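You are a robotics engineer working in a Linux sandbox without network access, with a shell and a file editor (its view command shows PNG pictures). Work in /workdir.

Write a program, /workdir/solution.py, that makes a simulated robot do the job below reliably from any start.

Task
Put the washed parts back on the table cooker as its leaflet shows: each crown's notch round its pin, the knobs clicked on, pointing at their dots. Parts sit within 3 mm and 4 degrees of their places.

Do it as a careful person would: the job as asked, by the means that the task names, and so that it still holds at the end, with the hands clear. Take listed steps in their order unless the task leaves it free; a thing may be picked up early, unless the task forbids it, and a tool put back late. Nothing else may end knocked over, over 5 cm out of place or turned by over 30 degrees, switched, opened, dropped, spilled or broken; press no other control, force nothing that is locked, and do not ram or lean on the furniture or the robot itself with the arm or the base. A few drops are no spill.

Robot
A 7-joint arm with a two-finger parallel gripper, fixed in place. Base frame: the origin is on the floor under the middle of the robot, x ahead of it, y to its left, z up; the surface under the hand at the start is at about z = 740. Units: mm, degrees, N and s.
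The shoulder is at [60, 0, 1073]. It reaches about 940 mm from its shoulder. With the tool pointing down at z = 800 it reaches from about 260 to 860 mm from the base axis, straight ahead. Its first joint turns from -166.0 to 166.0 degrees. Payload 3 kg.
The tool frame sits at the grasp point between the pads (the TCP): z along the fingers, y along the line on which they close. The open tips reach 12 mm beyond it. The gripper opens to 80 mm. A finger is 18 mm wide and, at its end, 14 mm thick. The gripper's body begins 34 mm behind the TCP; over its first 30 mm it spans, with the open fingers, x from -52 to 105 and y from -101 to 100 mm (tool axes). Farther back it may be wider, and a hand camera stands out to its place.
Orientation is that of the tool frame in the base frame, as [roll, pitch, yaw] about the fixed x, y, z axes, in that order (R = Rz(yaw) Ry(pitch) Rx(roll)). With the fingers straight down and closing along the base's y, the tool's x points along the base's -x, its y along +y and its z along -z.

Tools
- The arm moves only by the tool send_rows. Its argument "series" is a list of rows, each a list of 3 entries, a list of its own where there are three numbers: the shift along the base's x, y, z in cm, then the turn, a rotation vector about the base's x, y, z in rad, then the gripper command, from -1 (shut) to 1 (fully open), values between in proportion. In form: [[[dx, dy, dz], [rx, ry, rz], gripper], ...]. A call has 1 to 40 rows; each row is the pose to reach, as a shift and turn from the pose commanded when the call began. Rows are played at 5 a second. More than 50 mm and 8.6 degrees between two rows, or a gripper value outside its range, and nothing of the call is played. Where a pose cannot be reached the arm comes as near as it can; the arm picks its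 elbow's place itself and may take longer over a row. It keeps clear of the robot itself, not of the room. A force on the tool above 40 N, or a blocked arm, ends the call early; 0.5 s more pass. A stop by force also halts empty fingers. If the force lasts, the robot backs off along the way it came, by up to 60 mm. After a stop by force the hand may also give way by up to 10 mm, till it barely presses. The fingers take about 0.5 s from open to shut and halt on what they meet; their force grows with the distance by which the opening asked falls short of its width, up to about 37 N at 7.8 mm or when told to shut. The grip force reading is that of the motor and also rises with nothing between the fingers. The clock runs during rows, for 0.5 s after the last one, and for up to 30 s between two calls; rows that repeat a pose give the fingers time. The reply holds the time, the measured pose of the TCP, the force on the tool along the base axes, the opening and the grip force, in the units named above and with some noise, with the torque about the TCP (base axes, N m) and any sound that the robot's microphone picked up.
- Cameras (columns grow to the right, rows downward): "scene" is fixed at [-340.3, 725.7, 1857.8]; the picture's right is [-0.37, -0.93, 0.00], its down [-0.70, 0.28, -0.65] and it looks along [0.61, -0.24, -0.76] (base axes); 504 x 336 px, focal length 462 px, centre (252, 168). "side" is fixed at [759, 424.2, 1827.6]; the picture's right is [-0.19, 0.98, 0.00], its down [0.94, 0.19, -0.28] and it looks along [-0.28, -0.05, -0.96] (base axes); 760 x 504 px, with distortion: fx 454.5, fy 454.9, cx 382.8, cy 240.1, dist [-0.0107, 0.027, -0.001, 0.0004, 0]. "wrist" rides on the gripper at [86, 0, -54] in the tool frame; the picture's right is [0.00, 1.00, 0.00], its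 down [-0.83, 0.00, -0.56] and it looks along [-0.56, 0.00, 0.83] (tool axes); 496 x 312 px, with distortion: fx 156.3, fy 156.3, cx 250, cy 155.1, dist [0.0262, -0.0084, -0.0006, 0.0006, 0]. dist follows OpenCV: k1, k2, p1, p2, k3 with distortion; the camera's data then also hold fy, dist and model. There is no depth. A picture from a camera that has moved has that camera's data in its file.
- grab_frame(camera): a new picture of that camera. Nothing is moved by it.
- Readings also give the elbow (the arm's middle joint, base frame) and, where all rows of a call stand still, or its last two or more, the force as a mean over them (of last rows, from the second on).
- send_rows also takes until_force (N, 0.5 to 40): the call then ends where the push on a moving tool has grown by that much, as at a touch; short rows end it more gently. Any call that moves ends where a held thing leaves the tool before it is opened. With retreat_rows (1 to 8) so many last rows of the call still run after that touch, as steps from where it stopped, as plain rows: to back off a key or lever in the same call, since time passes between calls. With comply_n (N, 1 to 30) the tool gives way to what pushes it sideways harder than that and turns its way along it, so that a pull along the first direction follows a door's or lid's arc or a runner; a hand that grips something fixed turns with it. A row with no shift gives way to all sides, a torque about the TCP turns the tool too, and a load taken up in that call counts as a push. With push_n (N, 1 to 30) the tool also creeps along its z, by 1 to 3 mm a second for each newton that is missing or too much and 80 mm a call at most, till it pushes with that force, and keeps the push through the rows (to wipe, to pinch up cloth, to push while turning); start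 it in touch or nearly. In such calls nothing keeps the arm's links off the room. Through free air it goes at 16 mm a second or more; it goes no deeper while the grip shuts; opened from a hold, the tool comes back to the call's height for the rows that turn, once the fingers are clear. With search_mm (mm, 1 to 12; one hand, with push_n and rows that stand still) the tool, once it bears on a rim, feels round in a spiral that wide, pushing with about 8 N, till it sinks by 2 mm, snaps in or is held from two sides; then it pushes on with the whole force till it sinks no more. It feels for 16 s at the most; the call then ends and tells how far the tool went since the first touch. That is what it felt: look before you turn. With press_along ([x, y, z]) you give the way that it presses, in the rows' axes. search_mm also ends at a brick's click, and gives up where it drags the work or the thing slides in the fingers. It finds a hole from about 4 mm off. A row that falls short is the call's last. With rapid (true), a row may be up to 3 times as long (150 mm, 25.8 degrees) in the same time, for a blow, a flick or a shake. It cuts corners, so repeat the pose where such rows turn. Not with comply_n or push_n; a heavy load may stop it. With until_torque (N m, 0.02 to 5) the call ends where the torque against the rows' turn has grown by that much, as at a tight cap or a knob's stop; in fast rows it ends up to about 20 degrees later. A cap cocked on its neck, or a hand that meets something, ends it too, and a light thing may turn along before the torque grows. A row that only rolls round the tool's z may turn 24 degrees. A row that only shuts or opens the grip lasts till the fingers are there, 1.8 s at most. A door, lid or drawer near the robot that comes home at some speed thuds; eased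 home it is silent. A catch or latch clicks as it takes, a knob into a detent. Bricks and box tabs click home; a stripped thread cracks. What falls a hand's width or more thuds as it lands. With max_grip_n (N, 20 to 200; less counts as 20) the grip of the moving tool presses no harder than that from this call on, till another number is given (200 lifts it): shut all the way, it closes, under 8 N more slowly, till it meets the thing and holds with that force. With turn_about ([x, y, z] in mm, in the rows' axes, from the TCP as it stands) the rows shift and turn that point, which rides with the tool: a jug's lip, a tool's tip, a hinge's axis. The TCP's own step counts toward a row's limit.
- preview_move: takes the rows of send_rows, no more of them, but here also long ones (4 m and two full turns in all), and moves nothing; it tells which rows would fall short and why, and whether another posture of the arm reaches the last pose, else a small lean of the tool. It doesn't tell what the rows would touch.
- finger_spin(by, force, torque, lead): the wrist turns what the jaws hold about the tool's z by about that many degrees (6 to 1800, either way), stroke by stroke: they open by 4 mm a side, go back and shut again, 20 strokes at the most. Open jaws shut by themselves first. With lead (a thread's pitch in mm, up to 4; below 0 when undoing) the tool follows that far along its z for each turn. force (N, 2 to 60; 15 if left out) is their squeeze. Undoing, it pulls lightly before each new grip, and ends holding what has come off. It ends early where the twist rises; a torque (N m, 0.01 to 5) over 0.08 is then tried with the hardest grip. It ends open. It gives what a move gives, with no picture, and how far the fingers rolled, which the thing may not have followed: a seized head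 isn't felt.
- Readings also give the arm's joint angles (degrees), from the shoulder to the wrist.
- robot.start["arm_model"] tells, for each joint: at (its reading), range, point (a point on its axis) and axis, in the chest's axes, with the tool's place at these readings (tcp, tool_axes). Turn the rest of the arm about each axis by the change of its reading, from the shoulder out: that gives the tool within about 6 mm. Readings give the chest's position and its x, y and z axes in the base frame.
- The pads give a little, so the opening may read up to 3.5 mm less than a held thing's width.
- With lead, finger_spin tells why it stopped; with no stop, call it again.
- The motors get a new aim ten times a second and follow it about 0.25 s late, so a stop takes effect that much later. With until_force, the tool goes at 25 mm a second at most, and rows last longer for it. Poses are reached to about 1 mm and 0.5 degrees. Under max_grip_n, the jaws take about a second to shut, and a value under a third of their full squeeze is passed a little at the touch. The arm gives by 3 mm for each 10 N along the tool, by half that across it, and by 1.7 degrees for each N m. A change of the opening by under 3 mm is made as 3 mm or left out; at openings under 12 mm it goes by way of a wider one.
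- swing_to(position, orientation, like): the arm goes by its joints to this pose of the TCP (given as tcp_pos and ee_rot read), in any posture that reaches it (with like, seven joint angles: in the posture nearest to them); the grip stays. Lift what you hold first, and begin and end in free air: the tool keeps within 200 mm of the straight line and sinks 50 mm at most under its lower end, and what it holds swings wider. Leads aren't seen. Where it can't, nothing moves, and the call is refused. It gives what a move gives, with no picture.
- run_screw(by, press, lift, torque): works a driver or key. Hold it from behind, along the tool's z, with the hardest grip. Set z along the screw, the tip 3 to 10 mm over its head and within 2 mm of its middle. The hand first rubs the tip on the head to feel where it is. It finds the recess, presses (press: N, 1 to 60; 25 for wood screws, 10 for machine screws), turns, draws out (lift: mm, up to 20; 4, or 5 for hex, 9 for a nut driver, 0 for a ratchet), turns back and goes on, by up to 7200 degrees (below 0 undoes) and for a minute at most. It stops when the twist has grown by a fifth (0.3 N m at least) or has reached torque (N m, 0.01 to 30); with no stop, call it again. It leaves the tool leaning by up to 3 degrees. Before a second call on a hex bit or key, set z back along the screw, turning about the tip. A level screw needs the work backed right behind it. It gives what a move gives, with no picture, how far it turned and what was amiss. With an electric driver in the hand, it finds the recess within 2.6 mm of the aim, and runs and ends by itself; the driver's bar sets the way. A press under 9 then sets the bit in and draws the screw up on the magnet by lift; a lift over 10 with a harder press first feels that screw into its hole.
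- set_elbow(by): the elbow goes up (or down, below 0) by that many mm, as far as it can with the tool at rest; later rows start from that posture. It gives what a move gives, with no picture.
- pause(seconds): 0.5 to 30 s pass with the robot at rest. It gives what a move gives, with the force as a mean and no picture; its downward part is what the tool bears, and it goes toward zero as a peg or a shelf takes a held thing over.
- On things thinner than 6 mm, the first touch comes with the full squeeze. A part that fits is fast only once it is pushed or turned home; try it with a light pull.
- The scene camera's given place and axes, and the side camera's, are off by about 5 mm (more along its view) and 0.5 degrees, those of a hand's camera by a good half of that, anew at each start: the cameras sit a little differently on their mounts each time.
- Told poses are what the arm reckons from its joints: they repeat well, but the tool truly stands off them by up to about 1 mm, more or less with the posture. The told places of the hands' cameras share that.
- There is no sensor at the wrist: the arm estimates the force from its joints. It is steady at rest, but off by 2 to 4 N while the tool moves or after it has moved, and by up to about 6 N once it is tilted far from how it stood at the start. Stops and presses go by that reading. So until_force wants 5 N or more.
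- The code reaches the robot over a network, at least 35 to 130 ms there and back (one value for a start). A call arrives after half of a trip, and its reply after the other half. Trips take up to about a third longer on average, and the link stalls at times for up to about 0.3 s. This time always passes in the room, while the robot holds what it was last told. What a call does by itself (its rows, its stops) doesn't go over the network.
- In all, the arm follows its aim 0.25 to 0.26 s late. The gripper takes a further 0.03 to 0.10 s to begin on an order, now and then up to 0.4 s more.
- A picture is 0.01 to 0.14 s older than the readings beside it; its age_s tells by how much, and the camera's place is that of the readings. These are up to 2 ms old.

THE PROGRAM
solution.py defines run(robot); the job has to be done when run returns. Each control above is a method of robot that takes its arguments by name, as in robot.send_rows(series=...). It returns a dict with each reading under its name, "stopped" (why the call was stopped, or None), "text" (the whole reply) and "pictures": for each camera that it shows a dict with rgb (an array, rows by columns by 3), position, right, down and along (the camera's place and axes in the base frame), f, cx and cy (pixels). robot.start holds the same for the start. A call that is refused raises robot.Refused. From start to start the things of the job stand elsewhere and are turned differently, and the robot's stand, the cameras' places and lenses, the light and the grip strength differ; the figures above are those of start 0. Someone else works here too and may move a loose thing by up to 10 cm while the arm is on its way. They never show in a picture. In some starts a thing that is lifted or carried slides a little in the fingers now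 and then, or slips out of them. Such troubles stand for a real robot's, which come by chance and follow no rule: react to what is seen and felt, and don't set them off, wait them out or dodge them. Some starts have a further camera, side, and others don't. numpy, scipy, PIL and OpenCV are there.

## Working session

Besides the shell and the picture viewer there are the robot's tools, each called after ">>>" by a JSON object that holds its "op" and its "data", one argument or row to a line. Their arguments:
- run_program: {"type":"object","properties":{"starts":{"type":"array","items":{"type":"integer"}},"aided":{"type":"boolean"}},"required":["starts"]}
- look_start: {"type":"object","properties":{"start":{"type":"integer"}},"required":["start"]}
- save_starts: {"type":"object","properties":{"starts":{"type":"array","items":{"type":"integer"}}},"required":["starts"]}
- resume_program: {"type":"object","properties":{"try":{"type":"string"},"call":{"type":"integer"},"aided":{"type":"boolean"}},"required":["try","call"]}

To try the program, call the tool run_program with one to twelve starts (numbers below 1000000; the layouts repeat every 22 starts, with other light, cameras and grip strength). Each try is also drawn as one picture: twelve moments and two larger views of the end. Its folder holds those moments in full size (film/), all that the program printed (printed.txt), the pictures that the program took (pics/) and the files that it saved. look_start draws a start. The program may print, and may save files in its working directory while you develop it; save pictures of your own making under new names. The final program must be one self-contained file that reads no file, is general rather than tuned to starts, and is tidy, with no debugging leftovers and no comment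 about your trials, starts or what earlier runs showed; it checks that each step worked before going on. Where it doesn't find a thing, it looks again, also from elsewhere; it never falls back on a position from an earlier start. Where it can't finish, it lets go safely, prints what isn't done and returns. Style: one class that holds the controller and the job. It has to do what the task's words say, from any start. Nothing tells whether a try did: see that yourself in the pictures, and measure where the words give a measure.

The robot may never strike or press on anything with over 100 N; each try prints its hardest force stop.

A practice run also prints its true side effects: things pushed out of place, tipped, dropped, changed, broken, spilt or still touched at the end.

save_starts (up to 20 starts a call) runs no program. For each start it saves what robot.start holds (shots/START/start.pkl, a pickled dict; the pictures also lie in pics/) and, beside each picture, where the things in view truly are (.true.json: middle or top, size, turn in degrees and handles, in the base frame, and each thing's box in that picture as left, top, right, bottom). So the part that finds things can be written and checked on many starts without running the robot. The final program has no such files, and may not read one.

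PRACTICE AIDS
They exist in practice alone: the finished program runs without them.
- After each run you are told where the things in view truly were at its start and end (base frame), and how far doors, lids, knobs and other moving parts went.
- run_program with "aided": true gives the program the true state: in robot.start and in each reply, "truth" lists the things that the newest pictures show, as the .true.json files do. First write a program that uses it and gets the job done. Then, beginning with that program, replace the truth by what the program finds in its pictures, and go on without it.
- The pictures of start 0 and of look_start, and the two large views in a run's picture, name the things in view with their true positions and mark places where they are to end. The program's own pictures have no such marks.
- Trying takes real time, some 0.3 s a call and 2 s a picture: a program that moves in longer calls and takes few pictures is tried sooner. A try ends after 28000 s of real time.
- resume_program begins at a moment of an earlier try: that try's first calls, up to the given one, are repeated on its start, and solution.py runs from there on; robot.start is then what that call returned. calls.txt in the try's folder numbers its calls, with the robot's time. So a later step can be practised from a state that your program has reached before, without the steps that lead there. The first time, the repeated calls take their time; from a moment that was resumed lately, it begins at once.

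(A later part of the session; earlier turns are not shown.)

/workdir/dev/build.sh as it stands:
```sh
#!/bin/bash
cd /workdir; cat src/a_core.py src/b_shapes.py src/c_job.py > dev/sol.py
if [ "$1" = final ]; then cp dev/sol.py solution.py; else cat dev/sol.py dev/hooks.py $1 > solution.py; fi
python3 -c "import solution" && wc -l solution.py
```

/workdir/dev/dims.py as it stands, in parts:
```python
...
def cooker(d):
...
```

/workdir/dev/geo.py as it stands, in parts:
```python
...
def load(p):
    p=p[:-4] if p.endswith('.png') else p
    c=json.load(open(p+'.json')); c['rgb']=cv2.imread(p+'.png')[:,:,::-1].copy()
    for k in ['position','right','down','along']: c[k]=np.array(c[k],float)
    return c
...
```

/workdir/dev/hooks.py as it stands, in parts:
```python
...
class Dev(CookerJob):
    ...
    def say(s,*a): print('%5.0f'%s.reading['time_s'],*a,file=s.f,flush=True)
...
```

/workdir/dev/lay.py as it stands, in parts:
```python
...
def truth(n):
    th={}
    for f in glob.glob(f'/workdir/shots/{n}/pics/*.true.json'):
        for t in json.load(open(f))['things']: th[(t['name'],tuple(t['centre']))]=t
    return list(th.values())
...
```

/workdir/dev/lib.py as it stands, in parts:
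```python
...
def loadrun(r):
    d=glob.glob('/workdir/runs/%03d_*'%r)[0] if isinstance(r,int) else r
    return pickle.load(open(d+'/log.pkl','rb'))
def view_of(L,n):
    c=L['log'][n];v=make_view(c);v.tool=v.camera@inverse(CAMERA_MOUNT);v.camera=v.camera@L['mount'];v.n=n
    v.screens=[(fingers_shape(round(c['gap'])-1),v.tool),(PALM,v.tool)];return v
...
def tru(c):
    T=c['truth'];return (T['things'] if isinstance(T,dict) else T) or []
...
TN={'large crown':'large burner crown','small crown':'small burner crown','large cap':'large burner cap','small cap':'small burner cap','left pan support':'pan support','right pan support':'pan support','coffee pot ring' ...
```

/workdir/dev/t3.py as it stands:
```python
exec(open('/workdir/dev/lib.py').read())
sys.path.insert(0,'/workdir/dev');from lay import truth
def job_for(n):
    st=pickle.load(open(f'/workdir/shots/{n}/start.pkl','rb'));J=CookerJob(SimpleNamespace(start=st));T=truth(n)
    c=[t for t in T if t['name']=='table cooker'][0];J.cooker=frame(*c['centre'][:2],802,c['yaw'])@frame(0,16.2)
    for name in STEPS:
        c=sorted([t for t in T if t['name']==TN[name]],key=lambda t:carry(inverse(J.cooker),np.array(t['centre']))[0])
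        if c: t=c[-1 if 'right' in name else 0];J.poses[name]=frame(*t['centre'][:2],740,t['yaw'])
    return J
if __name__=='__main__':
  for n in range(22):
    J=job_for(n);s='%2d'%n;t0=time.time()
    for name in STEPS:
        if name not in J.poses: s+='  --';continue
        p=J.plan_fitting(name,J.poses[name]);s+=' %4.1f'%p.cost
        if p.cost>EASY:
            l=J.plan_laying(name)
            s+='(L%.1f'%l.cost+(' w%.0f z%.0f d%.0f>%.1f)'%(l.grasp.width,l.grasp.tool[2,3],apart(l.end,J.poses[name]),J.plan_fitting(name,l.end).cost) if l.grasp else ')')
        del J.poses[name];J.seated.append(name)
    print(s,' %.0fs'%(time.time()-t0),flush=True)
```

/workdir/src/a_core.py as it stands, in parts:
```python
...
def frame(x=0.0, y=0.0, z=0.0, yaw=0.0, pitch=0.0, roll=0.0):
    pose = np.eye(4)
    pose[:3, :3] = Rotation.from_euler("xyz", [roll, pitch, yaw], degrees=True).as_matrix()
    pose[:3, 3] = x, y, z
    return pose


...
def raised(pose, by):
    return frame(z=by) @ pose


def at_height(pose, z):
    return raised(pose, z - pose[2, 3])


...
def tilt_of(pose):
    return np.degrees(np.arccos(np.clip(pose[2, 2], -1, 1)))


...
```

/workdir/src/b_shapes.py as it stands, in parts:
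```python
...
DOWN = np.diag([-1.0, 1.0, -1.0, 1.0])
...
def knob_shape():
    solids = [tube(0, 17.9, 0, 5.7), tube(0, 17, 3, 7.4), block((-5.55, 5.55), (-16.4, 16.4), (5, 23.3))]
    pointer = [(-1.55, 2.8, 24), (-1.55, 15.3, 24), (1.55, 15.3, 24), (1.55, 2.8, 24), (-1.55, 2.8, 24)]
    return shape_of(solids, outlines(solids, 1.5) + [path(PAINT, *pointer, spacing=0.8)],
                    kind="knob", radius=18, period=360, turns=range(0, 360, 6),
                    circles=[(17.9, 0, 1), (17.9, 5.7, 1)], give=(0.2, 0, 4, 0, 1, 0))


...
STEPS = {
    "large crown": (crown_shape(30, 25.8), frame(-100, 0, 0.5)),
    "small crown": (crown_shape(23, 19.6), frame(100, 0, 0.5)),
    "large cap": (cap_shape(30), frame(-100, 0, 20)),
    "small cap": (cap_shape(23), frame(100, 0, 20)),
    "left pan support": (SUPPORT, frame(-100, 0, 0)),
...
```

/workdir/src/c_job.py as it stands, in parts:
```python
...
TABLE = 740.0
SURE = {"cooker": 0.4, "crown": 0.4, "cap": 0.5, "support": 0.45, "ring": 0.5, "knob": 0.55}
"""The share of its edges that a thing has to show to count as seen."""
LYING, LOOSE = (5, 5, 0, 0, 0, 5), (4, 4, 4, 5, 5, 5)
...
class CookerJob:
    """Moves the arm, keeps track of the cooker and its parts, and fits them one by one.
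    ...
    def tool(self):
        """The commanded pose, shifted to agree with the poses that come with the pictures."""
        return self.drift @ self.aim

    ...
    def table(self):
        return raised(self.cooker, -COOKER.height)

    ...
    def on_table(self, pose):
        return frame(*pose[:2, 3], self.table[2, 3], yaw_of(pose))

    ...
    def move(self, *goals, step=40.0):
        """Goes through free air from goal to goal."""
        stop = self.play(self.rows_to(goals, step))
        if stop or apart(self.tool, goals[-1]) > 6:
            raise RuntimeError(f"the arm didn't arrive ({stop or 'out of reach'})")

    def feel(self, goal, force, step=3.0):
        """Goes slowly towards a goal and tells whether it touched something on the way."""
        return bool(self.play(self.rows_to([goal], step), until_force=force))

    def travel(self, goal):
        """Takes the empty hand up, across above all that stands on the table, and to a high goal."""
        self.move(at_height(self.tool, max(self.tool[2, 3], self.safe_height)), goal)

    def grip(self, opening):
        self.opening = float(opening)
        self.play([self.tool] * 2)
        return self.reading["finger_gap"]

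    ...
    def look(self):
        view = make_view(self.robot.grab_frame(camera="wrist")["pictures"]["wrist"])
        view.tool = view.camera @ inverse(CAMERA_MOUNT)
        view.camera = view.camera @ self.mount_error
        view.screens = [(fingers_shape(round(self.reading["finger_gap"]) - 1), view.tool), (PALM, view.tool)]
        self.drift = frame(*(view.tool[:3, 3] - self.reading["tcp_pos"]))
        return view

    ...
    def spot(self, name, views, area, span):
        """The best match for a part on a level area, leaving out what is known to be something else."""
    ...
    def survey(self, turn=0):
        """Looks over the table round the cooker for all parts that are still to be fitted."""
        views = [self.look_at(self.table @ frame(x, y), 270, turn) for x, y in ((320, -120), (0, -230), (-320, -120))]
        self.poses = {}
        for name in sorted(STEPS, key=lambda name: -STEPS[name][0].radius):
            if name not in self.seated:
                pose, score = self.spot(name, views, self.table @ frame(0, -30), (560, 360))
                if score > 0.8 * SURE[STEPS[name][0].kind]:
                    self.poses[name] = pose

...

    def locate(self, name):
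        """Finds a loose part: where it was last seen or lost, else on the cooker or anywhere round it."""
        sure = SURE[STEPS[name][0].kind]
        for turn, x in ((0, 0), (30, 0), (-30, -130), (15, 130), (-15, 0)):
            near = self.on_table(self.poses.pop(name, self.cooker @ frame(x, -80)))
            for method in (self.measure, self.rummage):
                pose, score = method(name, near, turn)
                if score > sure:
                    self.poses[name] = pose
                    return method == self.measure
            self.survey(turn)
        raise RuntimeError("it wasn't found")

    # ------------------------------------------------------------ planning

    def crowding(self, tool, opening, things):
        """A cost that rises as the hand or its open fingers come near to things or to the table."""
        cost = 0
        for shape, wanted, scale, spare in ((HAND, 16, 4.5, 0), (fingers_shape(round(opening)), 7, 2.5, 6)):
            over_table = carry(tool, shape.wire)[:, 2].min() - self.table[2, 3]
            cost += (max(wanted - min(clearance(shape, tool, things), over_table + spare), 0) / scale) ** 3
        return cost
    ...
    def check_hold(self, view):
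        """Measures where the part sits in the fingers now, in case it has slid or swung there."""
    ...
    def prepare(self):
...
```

```bash
cd /workdir; wc -l src/*; ls shots | tr '\n' ' '; python3 - <<'E'
s=open('dev/t3.py').read()
s=s.replace("T=truth(n)\n","T=truth(n)\n    if n<6: T=list({(t['name'],round(t['centre'][0]/50),round(t['centre'][1]/50)):t for c in loadrun('runs/012_start%d'%n)['log'][:9] for t in tru(c)}.values())\n")
s=s.replace("    J=job_for(n);s=","    try: J=job_for(n)\n    except IndexError: print(n,'no cooker');continue\n    s=")
open('dev/t3.py','w').write(s)
E
python3 dev/t3.py
```

```text
  330 src/a_core.py
  166 src/b_shapes.py
  607 src/c_job.py
 1103 total
0 1 10 11 12 13 14 15 16 17 18 19 2 20 21 3 4 5 6 7 8 9  0  1.0  2.8  0.1  0.0  3.9  1.1  0.5 45.0(L6.0 w36 z14 d25>4.6) 45.0(L10.2 w36 z14 d57>4.1)  7s
 1  0.1  3.9  1.2  0.8  0.3 14.8(L18.0 w6 z50 d25>7.2)  1.7 45.0(L4.6 w36 z14 d25>3.3) 40.7(L14.0 w36 z14 d0>5.2)  4s
 2  1.6  0.8  0.3  0.1  0.0 20.7(L19.8 w6 z47 d57>3.5)  1.4 45.0(L2.7 w33 z23 d70>4.1)  8.1  9s
 3  2.3  1.6  0.1  0.1  0.2  0.3  0.4  5.8 31.4(L9.5 w12 z23 d25>6.5)  2s
 4  2.1  0.8  0.1  1.5  0.0  0.1  0.5  0.2  2.3  0s
 5  2.8  1.2  0.1  0.8  0.2  1.1  0.6  1.4  3.8  0s
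6 no cooker
7 no cooker
 8  0.5  3.0  0.2  0.3  0.8  8.9  1.6 40.8(L3.5 w36 z14 d0>2.3)  6.6  1s
9 no cooker
10 no cooker
11  1.0  4.2  0.7  2.8  0.1  0.0  0.6  0.2  9.6  1s
12  1.3  0.8  2.8  0.1  0.4  0.0  0.5 14.5(L8.2 w36 z14 d0>6.3) 37.7(L4.9 w33 z22 d25>8.0)  3s
13 no cooker
14  3.8  1.1  0.0  0.1  2.9  0.6  0.6 45.0(L2.9 w36 z14 d25>0.2)  8.7  2s
15 no cooker
16  0.7  5.2  0.1  0.0  1.1  5.8  0.4 45.0(L10.9 w36 z14 d25>7.6) 45.0(L13.2 w36 z16 d25>8.1)  3s
17  1.5  5.8  0.1  0.0  1.0  4.4  0.6 45.0(L2.3 w36 z13 d0>2.5)  5.7  1s
18 no cooker
19  7.7  4.6  0.1  0.1  0.1  6.8  0.6 45.0(L13.7 w36 z16 d57>0.2)  3.8  6s
20  1.0  3.5  0.1  0.1  0.0 45.0(L25.8 w6 z47 d57>7.0)  1.6  0.9 25.0(L4.4 w36 z13 d0>2.2)  3s
21  1.8  1.1  0.0  0.0  3.4  7.2  1.6 32.9(L2.9 w36 z14 d0>1.5) 10.9  1s
```

```bash
cd /workdir; cat >> dev/lib.py <<'E'
def job_of(L,n):
    c=L['log'][n];st=pickle.load(open('/workdir/shots/0/start.pkl','rb'));J=CookerJob(SimpleNamespace(start=st))
    J.cooker=L['cooker'];J.mount_error=L['mount'];J.poses={k:p for k,p in c['poses'].items() if p[2,3]<790}
    J.seated=c.get('seated') or [k for k,p in c['poses'].items() if p[2,3]>790];return J
def true_of(c,name,near):
    T=[t for t in tru(c) if t['name']==TN[name]]
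    return min(T,key=lambda t:np.linalg.norm(t['centre']-near[:3,3])) if T else None
E
cat > dev/t4.py <<'E'
exec(open('/workdir/dev/lib.py').read())
for r in sys.argv[1:]:
    L=loadrun('runs/'+r);log=L['log'];ns=[n for n,c in enumerate(log) if 'survey' in c['by']][:3];J=job_of(L,ns[0]);J.poses={};views=[view_of(L,n) for n in ns];s=r;t0=time.time()
    allT=dict(truth=[t for n in ns for t in tru(log[n])])
    for name in sorted(STEPS,key=lambda n:-STEPS[n][0].radius):
        p,sc=J.spot(name,views,J.table@frame(0,-30),(560,360));J.poses[name]=p;t=true_of(allT,name,p)
        s+=' %s %.2f(%.0f)'%(name[0]+name.split()[-1][:2],sc,np.linalg.norm(t['centre'][:2]-p[:2,3]) if t else -1)
        del J.poses[name];J.poses[name+'x']=p;STEPS[name+'x']=STEPS[name];s+='/%.2f'%J.spot(name,views,J.table@frame(0,-30),(560,360))[1] if 'left' not in name else '';del STEPS[name+'x'],J.poses[name+'x'];J.poses[name]=p
    print(s,'%.0fs'%(time.time()-t0),flush=True)
E
python3 dev/t4.py 012_start{0,1,2,3,4,5}
cat > dev/t5.py <<'E'
exec(open('/workdir/dev/lib.py').read())
for r in sys.argv[1:]:
    L=loadrun('runs/'+r);log=L['log'];last=None
    for n,c in enumerate(log):
        if c['by'][-1]=='pick': base=c
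        if c['by'][-1]=='seat' and any(log[k]['by'][-1]=='pick' for k in (n-1,n-2)):
            J=job_of(L,n);v=view_of(L,n);sh=STEPS[c['name']][0];J.held=SimpleNamespace(shape=sh,pose=c['held']);J.check_hold(v)
            est=(v.tool@J.held.pose)[2,3]-(v.tool@c['held'])[2,3];t=true_of(c,c['name'],v.tool);t0=true_of(base,c['name'],frame(*base['tcp']))
            tz=(t['centre'][2]-c['tcp'][2])-(t0['centre'][2]-base['tcp'][2])
            if abs(est)>0 or abs(tz)>1.5 or t['tilt']>1: print(r,n,c['name'],'est dz %.1f true %.1f'%(est,tz),'tilt est %.1f true %d'%(tilt_of(v.tool@J.held.pose),t['tilt']))
E
python3 dev/t5.py 012_start{0,1,2,3,4,5}
```

```text
012_start0 lsu 0.90(2) rsu 0.87(1)/0.20 cri 0.80(2)/0.24 lcr 0.72(1)/0.49 lca 0.75(1)/0.37 scr 0.68(1)/0.34 sca 0.78(2)/0.34 lkn 0.79(2) rkn 0.72(1)/0.44 29s
012_start1 lsu 0.88(1) rsu 0.86(1)/0.18 cri 0.67(1)/0.13 lcr 0.66(1)/0.46 lca 0.69(1)/0.37 scr 0.58(0)/0.34 sca 0.76(1)/0.28 lkn 0.67(2) rkn 0.63(1)/0.43 36s
012_start2 lsu 0.96(1) rsu 0.88(2)/0.16 cri 0.56(3)/0.18 lcr 0.66(2)/0.47 lca 0.73(2)/0.26 scr 0.62(1)/0.37 sca 0.77(2)/0.38 lkn 0.80(2) rkn 0.82(2)/0.41 30s
012_start3 lsu 0.90(1) rsu 0.84(2)/0.20 cri 0.76(1)/0.18 lcr 0.65(1)/0.47 lca 0.71(1)/0.36 scr 0.60(1)/0.37 sca 0.76(1)/0.33 lkn 0.80(1) rkn 0.65(1)/0.43 34s
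012_start4 lsu 0.88(2) rsu 0.88(2)/0.19 cri 0.69(2)/0.15 lcr 0.70(2)/0.52 lca 0.73(3)/0.31 scr 0.61(3)/0.27 sca 0.72(2)/0.35 lkn 0.65(3) rkn 0.65(1)/0.45 37s
012_start5 lsu 0.91(2) rsu 0.88(2)/0.18 cri 0.45(3)/0.11 lcr 0.60(1)/0.44 lca 0.76(1)/0.37 scr 0.58(1)/0.34 sca 0.75(2)/0.33 lkn 0.72(2) rkn 0.70(2)/0.49 32s
012_start1 32 small crown est dz -5.5 true -5.7 tilt est 0.7 true 0
012_start1 33 small crown est dz -5.6 true -5.4 tilt est 1.2 true 0
012_start1 72 small cap est dz -3.4 true -3.8 tilt est 0.0 true 1
012_start1 73 small cap est dz -3.9 true -3.2 tilt est 0.0 true 1
012_start1 93 left pan support est dz -3.6 true -3.5 tilt est 4.5 true 5
012_start2 35 small cap est dz -2.4 true -2.5 tilt est 0.2 true 0
012_start2 36 small cap est dz -2.3 true -2.5 tilt est 0.2 true 0
012_start2 52 left pan support est dz -1.7 true -2.0 tilt est 2.3 true 3
012_start2 53 left pan support est dz -0.6 true -0.3 tilt est 0.2 true 0
012_start2 61 coffee pot ring est dz -0.7 true -0.9 tilt est 0.2 true 0
012_start2 62 coffee pot ring est dz -0.6 true -0.5 tilt est 0.2 true 0
012_start3 45 large cap est dz -3.1 true -2.8 tilt est 0.2 true 0
012_start3 46 large cap est dz -3.0 true -3.0 tilt est 0.2 true 0
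012_start3 56 large cap est dz -3.9 true -4.0 tilt est 0.0 true 1
012_start3 57 large cap est dz -4.2 true -4.3 tilt est 0.3 true 1
012_start3 80 left pan support est dz -4.1 true -3.9 tilt est 5.4 true 6
012_start3 87 right pan support est dz -5.8 true -6.7 tilt est 8.1 true 9
012_start3 101 left knob est dz -0.1 true 0.3 tilt est 4.1 true 0
012_start4 67 left knob est dz 0.8 true 0.4 tilt est 1.4 true 0
012_start4 74 right knob est dz 0.9 true 0.4 tilt est 1.7 true 0
012_start5 73 right pan support est dz 0.8 true 0.4 tilt est 0.8 true 0
```

```bash
cd /workdir; python3 - <<'E'
c=open('src/c_job.py').read()
old=c[c.index("    def locate(self, name):"):c.index("    # ------------------------------------------------------------ planning")]
new='''    def leads(self, name):
        """Spots to look for a part at: where it was last seen or lost, what a survey finds, the cooker."""
        if name in self.poses:
            yield self.poses.pop(name), 0
        for turn, x in ((0, 0), (30, -140), (-30, 140)):
            self.survey(turn)
            if name in self.poses:
                yield self.poses.pop(name), turn
            yield self.cooker @ frame(x, -60), turn

    def locate(self, name):
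        """Finds and measures a loose part, and tells whether it lies flat on the table."""
        for near, turn in self.leads(name):
            for method in (self.measure, self.rummage):
                pose, score = method(name, self.on_table(near), turn)
                if score > SURE[STEPS[name][0].kind]:
                    self.poses[name] = pose
                    return method == self.measure
        raise RuntimeError("it wasn't found")

'''
c=c.replace(old,new)
c=c.replace('''        for name in sorted(STEPS, key=lambda name: -STEPS[name][0].radius):
''','''        for name in sorted(STEPS, key=lambda name: list(SURE).index(STEPS[name][0].kind)):
''')
c=c.replace('''SURE = {"cooker": 0.4, "crown": 0.4, "cap": 0.5, "support": 0.45, "ring": 0.5, "knob": 0.55}
"""The share of its edges that a thing has to show to count as seen."""''','''SURE = {"cooker": 0.4, "support": 0.45, "ring": 0.42, "cap": 0.52, "crown": 0.4, "knob": 0.55}
"""The share of its edges that a thing has to show to count as seen; the least mistakable come first."""''')
open('src/c_job.py','w').write(c)
b=open('src/b_shapes.py').read()
b=b.replace("(17.9, 5.7, 1)], give=(0.2, 0, 4, 0, 1, 0))","(17.9, 5.7, 1)], give=(0, 0, 4, 0, 0, 0))")
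open('src/b_shapes.py','w').write(b)
E
cat > dev/x_touch.py <<'E'
def _prep(s):
    CookerJob.prepare(s)
    g=s.cooker@frame(0,-30,12,90)@DOWN;s.travel(at_height(g,s.safe_height));s.look();s.grip(0);s.move(raised(g,8));s.feel(raised(g,-6),6,step=1.5)
    s.say('TOUCH z',s.tool[2,3]-12,s.reading['tcp_pos'],s.reading['force'],'vision',s.cooker[2,3]);s.travel(at_height(s.tool,s.safe_height))
Dev.prepare=_prep
E
dev/build.sh dev/x_touch.py
```

```text
1182 solution.py
```

>>> {"op": "run_program", "data": {
  "starts": [0,1,2,3,20,16],
  "aided": true
}}

```text
start 0: the program ran to its end; ended at 618 s after 317 calls; force stops 0; side effects: none; picture: runs/016_start0/film.png
truly, at the start (base frame, mm): large burner crown middle [268.0, 581.0, 752.0], turned -44.0 degrees; large burner cap middle [481.0, 241.0, 745.0], turned -13.0 degrees; pan support middle [432.0, 749.0, 762.0], turned -126.0 degrees; small burner crown middle [406.0, 319.0, 752.0], turned -169.0 degrees; small burner cap middle [262.0, 434.0, 745.0], turned 140.0 degrees; pan support middle [829.0, 251.0, 762.0], turned 138.0 degrees; coffee pot ring middle [708.0, 131.0, 746.0], turned 119.0 degrees; cooker knob middle [333.0, 411.0, 752.0], turned -162.0 degrees; cooker knob middle [567.0, 190.0, 752.0], turned -164.0 degrees; table cooker middle [577.0, 443.0, 780.0], turned -45.0 degrees
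truly, at the end (base frame, mm): large burner crown middle [517.0, 525.0, 815.0], turned -45.0 degrees; large burner cap middle [517.0, 525.0, 827.0], turned -12.0 degrees; pan support middle [518.0, 525.0, 824.0], turned -135.0 degrees; small burner crown middle [659.0, 383.0, 815.0], turned -45.0 degrees; small burner cap middle [659.0, 383.0, 827.0], turned 140.0 degrees; pan support middle [659.0, 384.0, 824.0], turned 135.0 degrees; coffee pot ring middle [660.0, 383.0, 846.0], turned 75.0 degrees; cooker knob middle [473.0, 402.0, 814.0], turned -45.0 degrees; cooker knob middle [537.0, 339.0, 814.0], turned -44.0 degrees; table cooker middle [577.0, 442.0, 780.0], turned -45.0 degrees; cooker leaflet middle [821.0, 630.0, 873.0], turned -47.0 degrees; glass peg middle [199.0, 730.0, 801.0], turned 135.0 degrees; glass peg middle [231.0, 762.0, 801.0], turned 135.0 degrees; glass peg middle [168.0, 698.0, 801.0], turned 135.0 degrees; divider middle [262.0, 792.0, 800.0], turned -45.0 degrees; divider middle [294.0, 824.0, 800.0], turned -45.0 degrees
small crown: the arm didn't arrive (out of reach)
All parts are in their places.

start 1: the program ran to its end; ended at 1499 s after 609 calls; force stops 0; side effects: none; picture: runs/016_start1/film.png
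truly, at the start (base frame, mm): large burner crown middle [342.0, 477.0, 752.0], turned -31.0 degrees; large burner cap middle [586.0, 238.0, 745.0], turned 55.0 degrees; pan support middle [470.0, 648.0, 762.0], turned 168.0 degrees; small burner crown middle [505.0, 283.0, 752.0], turned 179.0 degrees; small burner cap middle [391.0, 399.0, 745.0], turned -114.0 degrees; pan support middle [912.0, 229.0, 762.0], turned -46.0 degrees; coffee pot ring middle [794.0, 68.0, 746.0], turned -74.0 degrees; cooker knob middle [454.0, 357.0, 752.0], turned 56.0 degrees; cooker knob middle [655.0, 145.0, 752.0], turned -171.0 degrees; table cooker middle [683.0, 407.0, 780.0], turned -45.0 degrees
truly, at the end (base frame, mm): 
large crown: it slipped in the fingers
small crown: it doesn't lie flat
small crown: it doesn't lie flat
small crown: it doesn't lie flat
small crown: it doesn't lie flat
coffee pot ring: it slipped in the fingers
coffee pot ring: it slipped in the fingers
coffee pot ring: it doesn't lie flat
coffee pot ring: it doesn't lie flat
coffee pot ring: it doesn't lie flat
coffee pot ring: it doesn't lie flat
coffee pot ring: it doesn't lie flat
Not done: coffee pot ring, left knob, right knob

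start 2: the program ran to its end; ended at 510 s after 264 calls; force stops 0; side effects: none; picture: runs/016_start2/film.png
truly, at the start (base frame, mm): large burner crown middle [183.0, 592.0, 752.0], turned 59.0 degrees; large burner cap middle [503.0, 307.0, 745.0], turned -107.0 degrees; pan support middle [283.0, 683.0, 762.0], turned -46.0 degrees; small burner crown middle [433.0, 372.0, 752.0], turned -92.0 degrees; small burner cap middle [271.0, 498.0, 745.0], turned -120.0 degrees; pan support middle [882.0, 339.0, 762.0], turned -72.0 degrees; coffee pot ring middle [718.0, 218.0, 746.0], turned 91.0 degrees; cooker knob middle [403.0, 453.0, 752.0], turned 41.0 degrees; cooker knob middle [569.0, 194.0, 752.0], turned -46.0 degrees
truly, at the end (base frame, mm): large burner crown middle [518.0, 595.0, 815.0], turned -45.0 degrees; large burner cap middle [517.0, 595.0, 827.0], turned -107.0 degrees; pan support middle [518.0, 595.0, 824.0], turned -45.0 degrees; small burner crown middle [659.0, 454.0, 815.0], turned -45.0 degrees; small burner cap middle [660.0, 454.0, 827.0], turned -120.0 degrees; pan support middle [659.0, 455.0, 824.0], turned -45.0 degrees; coffee pot ring middle [659.0, 454.0, 846.0], turned -165.0 degrees; cooker knob middle [473.0, 473.0, 814.0], turned -46.0 degrees; cooker knob middle [537.0, 409.0, 814.0], turned -45.0 degrees; table cooker middle [577.0, 513.0, 780.0], turned -45.0 degrees; cooker leaflet middle [758.0, 749.0, 873.0], turned -44.0 degrees; glass peg middle [199.0, 800.0, 801.0], turned 135.0 degrees; glass peg middle [231.0, 832.0, 801.0], turned 135.0 degrees; glass peg middle [168.0, 769.0, 801.0], turned 135.0 degrees; divider middle [262.0, 863.0, 800.0], turned -45.0 degrees; divider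 middle [294.0, 895.0, 800.0], turned -45.0 degrees
All parts are in their places.

start 3: the program ran to its end; ended at 418 s after 219 calls; force stops 0; side effects: none; picture: runs/016_start3/film.png
truly, at the start (base frame, mm): large burner crown middle [162.0, 565.0, 752.0], turned -43.0 degrees; large burner cap middle [452.0, 195.0, 745.0], turned 119.0 degrees; pan support middle [366.0, 688.0, 762.0], turned 161.0 degrees; small burner crown middle [376.0, 259.0, 752.0], turned 37.0 degrees; small burner cap middle [260.0, 353.0, 745.0], turned -19.0 degrees; pan support middle [819.0, 199.0, 762.0], turned -71.0 degrees; coffee pot ring middle [644.0, 36.0, 746.0], turned -41.0 degrees; cooker knob middle [369.0, 344.0, 752.0], turned 127.0 degrees; cooker knob middle [561.0, 141.0, 752.0], turned 136.0 degrees; table cooker middle [542.0, 407.0, 780.0], turned -45.0 degrees
truly, at the end (base frame, mm): large burner crown middle [483.0, 489.0, 815.0], turned -45.0 degrees; large burner cap middle [483.0, 490.0, 827.0], turned 119.0 degrees; pan support middle [483.0, 489.0, 824.0], turned 135.0 degrees; small burner crown middle [624.0, 348.0, 815.0], turned -45.0 degrees; small burner cap middle [624.0, 348.0, 827.0], turned -19.0 degrees; pan support middle [624.0, 348.0, 824.0], turned -45.0 degrees; coffee pot ring middle [624.0, 348.0, 846.0], turned -45.0 degrees; cooker knob middle [438.0, 367.0, 814.0], turned -45.0 degrees; cooker knob middle [501.0, 303.0, 814.0], turned -45.0 degrees; table cooker middle [542.0, 407.0, 780.0], turned -45.0 degrees; cooker leaflet middle [799.0, 574.0, 873.0], turned -43.0 degrees; glass peg middle [164.0, 694.0, 801.0], turned 135.0 degrees; glass peg middle [196.0, 726.0, 801.0], turned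 135.0 degrees; glass peg middle [132.0, 663.0, 801.0], turned 135.0 degrees; divider middle [227.0, 757.0, 800.0], turned -45.0 degrees; divider middle [259.0, 789.0, 800.0], turned -45.0 degrees
All parts are in their places.

start 20: the program ran to its end; ended at 932 s after 354 calls; force stops 0; side effects: none; picture: runs/016_start20/film.png
truly, at the start (base frame, mm): large burner crown middle [209.0, 565.0, 752.0], turned 103.0 degrees; large burner cap middle [500.0, 170.0, 745.0], turned -119.0 degrees; pan support middle [291.0, 678.0, 762.0], turned -137.0 degrees; small burner crown middle [374.0, 296.0, 752.0], turned 177.0 degrees; small burner cap middle [193.0, 433.0, 745.0], turned 144.0 degrees; pan support middle [858.0, 348.0, 762.0], turned 52.0 degrees; coffee pot ring middle [721.0, 236.0, 746.0], turned -169.0 degrees; cooker knob middle [243.0, 373.0, 752.0], turned 96.0 degrees; cooker knob middle [613.0, 117.0, 752.0], turned 114.0 degrees; table cooker middle [506.0, 443.0, 780.0], turned -45.0 degrees
truly, at the end (base frame, mm): large burner crown middle [447.0, 525.0, 815.0], turned -44.0 degrees; large burner cap middle [447.0, 525.0, 827.0], turned -119.0 degrees; pan support middle [291.0, 678.0, 762.0], turned -137.0 degrees; small burner crown middle [588.0, 383.0, 815.0], turned -45.0 degrees; small burner cap middle [193.0, 433.0, 745.0], turned 144.0 degrees; pan support middle [858.0, 348.0, 762.0], turned 52.0 degrees; coffee pot ring middle [721.0, 236.0, 746.0], turned -169.0 degrees; cooker knob middle [243.0, 373.0, 752.0], turned 96.0 degrees; cooker knob middle [613.0, 117.0, 752.0], turned 114.0 degrees; table cooker middle [506.0, 443.0, 780.0], turned -45.0 degrees; cooker leaflet middle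 [635.0, 687.0, 873.0], turned -47.0 degrees
large cap: it doesn't sit as it should
large cap: a spot is too far off to be looked at
large cap: it wasn't found
large cap: a spot is too far off to be looked at
large cap: it wasn't found
large cap: it wasn't found
large cap: it wasn't found
Not done: large cap, small cap, left pan support, right pan support, coffee pot ring, left knob, right knob

start 16: the program ran to its end; ended at 441 s after 232 calls; force stops 0; side effects: none; picture: runs/016_start16/film.png
truly, at the start (base frame, mm): large burner crown middle [254.0, 611.0, 752.0], turned -29.0 degrees; large burner cap middle [495.0, 312.0, 745.0], turned -72.0 degrees; pan support middle [360.0, 754.0, 762.0], turned -58.0 degrees; small burner crown middle [384.0, 434.0, 752.0], turned 102.0 degrees; small burner cap middle [263.0, 467.0, 745.0], turned 95.0 degrees; pan support middle [852.0, 338.0, 762.0], turned 173.0 degrees; coffee pot ring middle [692.0, 181.0, 746.0], turned 20.0 degrees; cooker knob middle [327.0, 513.0, 752.0], turned 66.0 degrees; cooker knob middle [581.0, 252.0, 752.0], turned -99.0 degrees; table cooker middle [577.0, 513.0, 780.0], turned -45.0 degrees
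truly, at the end (base frame, mm): large burner crown middle [518.0, 596.0, 815.0], turned -45.0 degrees; large burner cap middle [518.0, 596.0, 827.0], turned -73.0 degrees; pan support middle [518.0, 596.0, 824.0], turned -45.0 degrees; small burner crown middle [660.0, 454.0, 815.0], turned -45.0 degrees; small burner cap middle [660.0, 454.0, 827.0], turned 94.0 degrees; pan support middle [659.0, 454.0, 824.0], turned 135.0 degrees; coffee pot ring middle [660.0, 454.0, 846.0], turned 75.0 degrees; cooker knob middle [473.0, 473.0, 814.0], turned -45.0 degrees; cooker knob middle [537.0, 409.0, 814.0], turned -45.0 degrees; table cooker middle [577.0, 513.0, 780.0], turned -45.0 degrees; cooker leaflet middle [795.0, 728.0, 873.0], turned -47.0 degrees; glass peg middle [199.0, 800.0, 801.0], turned 135.0 degrees; glass peg middle [231.0, 832.0, 801.0], turned 135.0 degrees; glass peg middle [168.0, 769.0, 801.0], turned 135.0 degrees; divider middle [262.0, 863.0, 800.0], turned -45.0 degrees; divider middle [294.0, 895.0, 800.0], turned -45.0 degrees
All parts are in their places.
```

```bash
cd /workdir; grep -h TOUCH\ z runs/016_*/trace.txt; awk '/== small crown/{f++} f==1' runs/016_start1/trace.txt | cut -c1-130 | head -32; echo; awk '/== coffee/{f++} f>=1&&f<=3' runs/016_start1/trace.txt | cut -c1-130 | grep -v "knob" | head -60
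```

```text
   57 TOUCH z 801.1666851762554 [567.2, 432.6, 813.3] [-1.3, 1.0, 2.5] vision 801.9279493470237
   67 TOUCH z 801.5957861534198 [673.4, 397.1, 813.4] [-1.4, 2.0, 2.7] vision 801.4163420086213
   60 TOUCH z 802.5153126541504 [566.9, 503.0, 814.4] [-1.1, -0.2, 0.2] vision 803.0183093580739
   59 TOUCH z 803.3327919566211 [566.8, 503.9, 814.9] [0.7, -0.8, -0.8] vision 803.551464515549
   61 TOUCH z 802.2991253112081 [496.6, 431.9, 814.3] [-1.5, -0.3, 1.0] vision 802.5464470448508
   60 TOUCH z 802.6288921175845 [531.6, 397.7, 814.4] [1.3, -0.8, 0.5] vision 803.0649127783585
  131 == small crown cpu 27
  136   examine crown 23 [22] [505.3 283.6 739.4] -11.5  0.50
  143   examine crown 23 [23] [505.4 283.3 739.4] -12.9  0.36
  143   fit study_crown crown [23] [-0. -0. -0. -0. -0. -0.] 0.36
  143   notch 179.1 lead 1.29
  151   examine crown 23 [24, 25] [502.  278.9 740.4] -19.2 tilt 12 0.59
  151   examine crown 23 [24, 25] [524.7 256.1 825. ] -19.5 tilt 10 0.26
  151   examine crown 23 [24, 25] [397.4 397.8 732.1] -20.6 tilt 6 0.30
  151   examine crown 23 [24, 25] [455.7 355.4 722.9] -19.0 tilt 4 0.31
  151   examine crown 23 [24, 25] [705.8 342.3 832.8] -16.8 tilt 30 0.25
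  151   examine crown 23 [24, 25] [583.1 225.9 826.5] -16.5 tilt 17 0.24
  165   examine crown 23 [26, 27, 28] [503.9 280.8 739.1] -14.0 tilt 8 0.58
  165  plan 0.3 head 106 -> 105 tilt 8 z 21 w 46 strain 0.0 0.0 out 0.0 clear [22. 18. 25. 18.] LAY
  175   fit pick crown [29] [-0.1  0.3 -0.   0.  -0.   2.1] 0.40
  181   grip 0 44.0 42.6
  181   fit pick crown [30] [-0.   0.9  0.   0.  -0.   0.3] 0.34
  185   play 8 11 z 760.9 want 748.7 gap 44.0   in row 7: TOUCH
  190   examine crown 23 [31] [505.2 281.  739.4] 6.5  0.51
  190   examine crown 23 [31] [434.8 238.7 739.4] -5.1  0.10
  197   examine crown 23 [32] [505.1 281.5 739.4] 8.6  0.36
  197   fit study_crown crown [32] [-0.  0. -0. -0. -0. -0.] 0.36
  197   notch 176.6 lead 1.18
  205   examine crown 23 [33, 34] [502.5 275.9 740.8] 2.0 tilt 14 0.56
  205   examine crown 23 [33, 34] [521.7 256.4 826.6] -7.5 tilt 6 0.30
  205   examine crown 23 [33, 34] [398.4 398.2 733.9] -14.4 tilt 10 0.30
  205   examine crown 23 [33, 34] [456.9 356.1 725.3] -15.0 tilt 2 0.27
  205   examine crown 23 [33, 34] [475.9 285.4 802.7] 3.0 tilt 22 0.22
  205   examine crown 23 [33, 34] [686.9 342.2 841.2] -1.3 tilt 25 0.25
  219   examine crown 23 [35, 36, 37] [502.6 278.4 739.9] 8.0 tilt 9 0.57
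  219 !! it doesn't lie flat

  752 == coffee pot ring cpu 111
  756   examine ring 50 [134] [794.3  67.8 739.4] -14.9  0.65
  756  plan 1.8 head 120 -> 150 tilt 10 z 15 w 27 strain 0.0 0.1 out 0.3 clear [22. 25. 25.  5.] 
  765   fit pick ring [135] [-0.  -0.3  0.   0.  -0.   1. ] 0.63
  770   grip 0 27.8 43.6
  770   fit pick ring [136] [-1.9 -1.3  0.   0.  -0.   1.9] 0.60
  772   play 20 z 849.9 want 880.1 gap 0.0   in row 4: the held thing left the tool
  772 !! it slipped in the fingers
  773   grip 0 0.0 30.7
  776 == coffee pot ring cpu 112
  779   examine ring 50 [137] [782.1  71.8 739.4] 105.3  0.65
  779  plan 1.7 head 120 -> 150 tilt 10 z 15 w 27 strain 0.0 0.1 out 0.3 clear [21. 25. 25.  5.] 
  788   fit pick ring [138] [ 0.2  0.5  0.  -0.  -0.   0.4] 0.63
  794   grip 0 28.1 42.9
  794   fit pick ring [139] [-1.3  1.6  0.  -0.  -0.  -2.3] 0.66
  797   play 19 z 884.6 want 879.6 gap 0.0   in row 13: the held thing left the tool
  797 !! it slipped in the fingers
  798   grip 0 0.0 31.1
  801 == coffee pot ring cpu 114
  804   examine ring 50 [140] [810.   90.6 739.4] 177.7  0.34
  804   examine ring 50 [140] [945.6 170.6 739.4] 122.0  0.05
  804   examine ring 50 [140] [908.1 108.2 739.4] 161.9  0.10
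  810   examine ring 50 [140, 141] [811.6  87.7 739.4] 179.5  0.38
  820   examine ring 50 [142, 143] [773.5 344.5 822.6] 91.9 tilt 8 0.22
  820   examine ring 50 [142, 143] [748.1 322.1 828.9] 177.6 tilt 42 0.19
  820   examine ring 50 [142, 143] [667.2 142.6 723.6] 140.6 tilt 40 0.05
  820   examine ring 50 [142, 143] [763.6 321.4 837.5] 153.8 tilt 21 0.23
  820   examine ring 50 [142, 143] [666.8 402.5 849. ] -170.6 tilt 7 0.24
  820   examine ring 50 [142, 143] [807.2  95.5 743.5] 177.8 tilt 9 0.42
  853   examine ring 50 [144, 145, 146] [812.7  88.  734. ] -179.9 tilt 1 0.49
  853  plan 3.6 head 135 -> 150 tilt 1 z 17 w 27 strain 0.0 0.0 out 0.3 clear [25. 25. 25. 25.] LAY
  869   fit pick ring [147] [ 0.5  0.5 -0.  -0.   0.  -0.1] 0.47
  874   grip 0 27.8 42.9
  874   fit pick ring [148] [ 1.5  0.6 -0.   0.   0.   0.2] 0.43
  879   play 8 11 z 751.9 want 744.9 gap 27.8   in row 10: TOUCH
  886   examine ring 50 [149] [809.8  88.  739.4] -165.3  0.35
  886   examine ring 50 [149] [974.9 230.8 739.4] -125.2  0.08
  886   examine ring 50 [149] [950.7 158.1 739.4] -153.1  0.09
  886   examine ring 50 [149] [902.9  96.  739.4] -148.2  0.09
  893   examine ring 50 [149, 150] [810.7  86.6 739.4] -105.2  0.38
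  904   examine ring 50 [151, 152] [812.9  88.5 736.8] -165.9 tilt 1 0.52
  904   examine ring 50 [151, 152] [981.4  -2.3 826.2] -127.8 tilt 5 0.16
  904   examine ring 50 [151, 152] [937.6  18.2 857.8] -129.3 tilt 10 0.13
  904   examine ring 50 [151, 152] [781.  264.5 849.8] -120.6 tilt 4 0.24
  904   examine ring 50 [151, 152] [660.5   4.8 803.7] -146.2 tilt 20 0.15
  904   examine ring 50 [151, 152] [758.7 218.4 800.4] -107.8 tilt 28 0.11
  934   examine ring 50 [153, 154, 155] [813.4  88.7 734. ] -165.7 tilt 1 0.50
  934 !! it doesn't lie flat
```

```bash
cd /workdir; awk '/== large cap/{f++} f==1' runs/016_start20/trace.txt | cut -c1-130 | tail -9;  awk '/== large cap/{f++} f==2' runs/016_start20/trace.txt | cut -c1-130 | head -14; grep -B4 -A1 "!!" runs/016_start0/trace.txt | cut -c1-150
```

```text
  172   fit pick cap [29] [-0.3 -0.4 -0.  -0.  -0.   0. ] 0.66
  177   fit check_hold cap [30] [ 0.  -0.  -0.3 -0.  -0.  -0. ] 0.64
  177   fit check_cooker cooker [30] [-0.2  0.1 -0.   0.  -0.   0.1] 0.64
  180   play 8 7 z 835.8 want 828.4 gap 58.9   in row 6: TOUCH
  180   fit check_hold cap [31] [ 0.  -0.  -0.4 -0.  -0.  -0. ] 0.60
  180   misfit [1.1 0.2 0.  0. ]
  187   fit check_place cap [32, 33] [ 1.   0.2  2.5  5.9 -0.1 -0. ] 0.52
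  187   misfit [1.4 2.7 5.9 0. ]
  187 !! it doesn't sit as it should
  190 == large cap cpu 24
  202   examine cap 30 [35, 36] [446.4 524.  822.6] -44.9 tilt 2 0.66
  202   examine cap 30 [35, 36] [466.2 544.9 733. ] -50.7 tilt 44 0.00
  202   examine cap 30 [35, 36] [472.1 702.6 795. ] -45.2 tilt 13 0.24
  202   examine cap 30 [35, 36] [620.9 525.2 843.7] -45.8 tilt 22 0.44
  202   examine cap 30 [35, 36] [596.6 593.9 826.6] -44.5 tilt 9 0.34
  202   examine cap 30 [35, 36] [369.8 624.7 803.4] -45.5 tilt 7 0.22
  218   examine cap 30 [37, 38, 39] [635.  523.1 853.1] -45.3 tilt 7 0.17
  230   examine support 73 [42] [290.9 676.6 740.5] 43.4  0.90
  230   examine support 73 [42] [129.3 777.5 740.5] 15.8  0.15
  230   examine support 73 [41] [731.9 247.1 740.5] -16.0  0.23
  230   examine support 73 [41] [359.5 793.3 740.5] -30.7  0.12
  230   examine support 73 [41] [735.  224.2 740.5] 94.3  0.16
  230   examine ring 50 [40] [720.6 235.4 740.5] 11.4  0.74
  219   play 8 8 z 828.1 want 816.0 gap 43.9   in row 5: TOUCH
  236   play 8 4 [0, 0, -1] 2 z 823.4 want 828.1 gap 43.9  [-1.4, -0.4, 0.0] 
  237   fit check_hold crown [36] [ 0.5  0.3  0.2  0.8 -1.5  0. ] 0.59
  237   misfit [2.  0.5 0.  0.1]
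  241 !! the arm didn't arrive (out of reach)
  244 == small crown cpu 31
```

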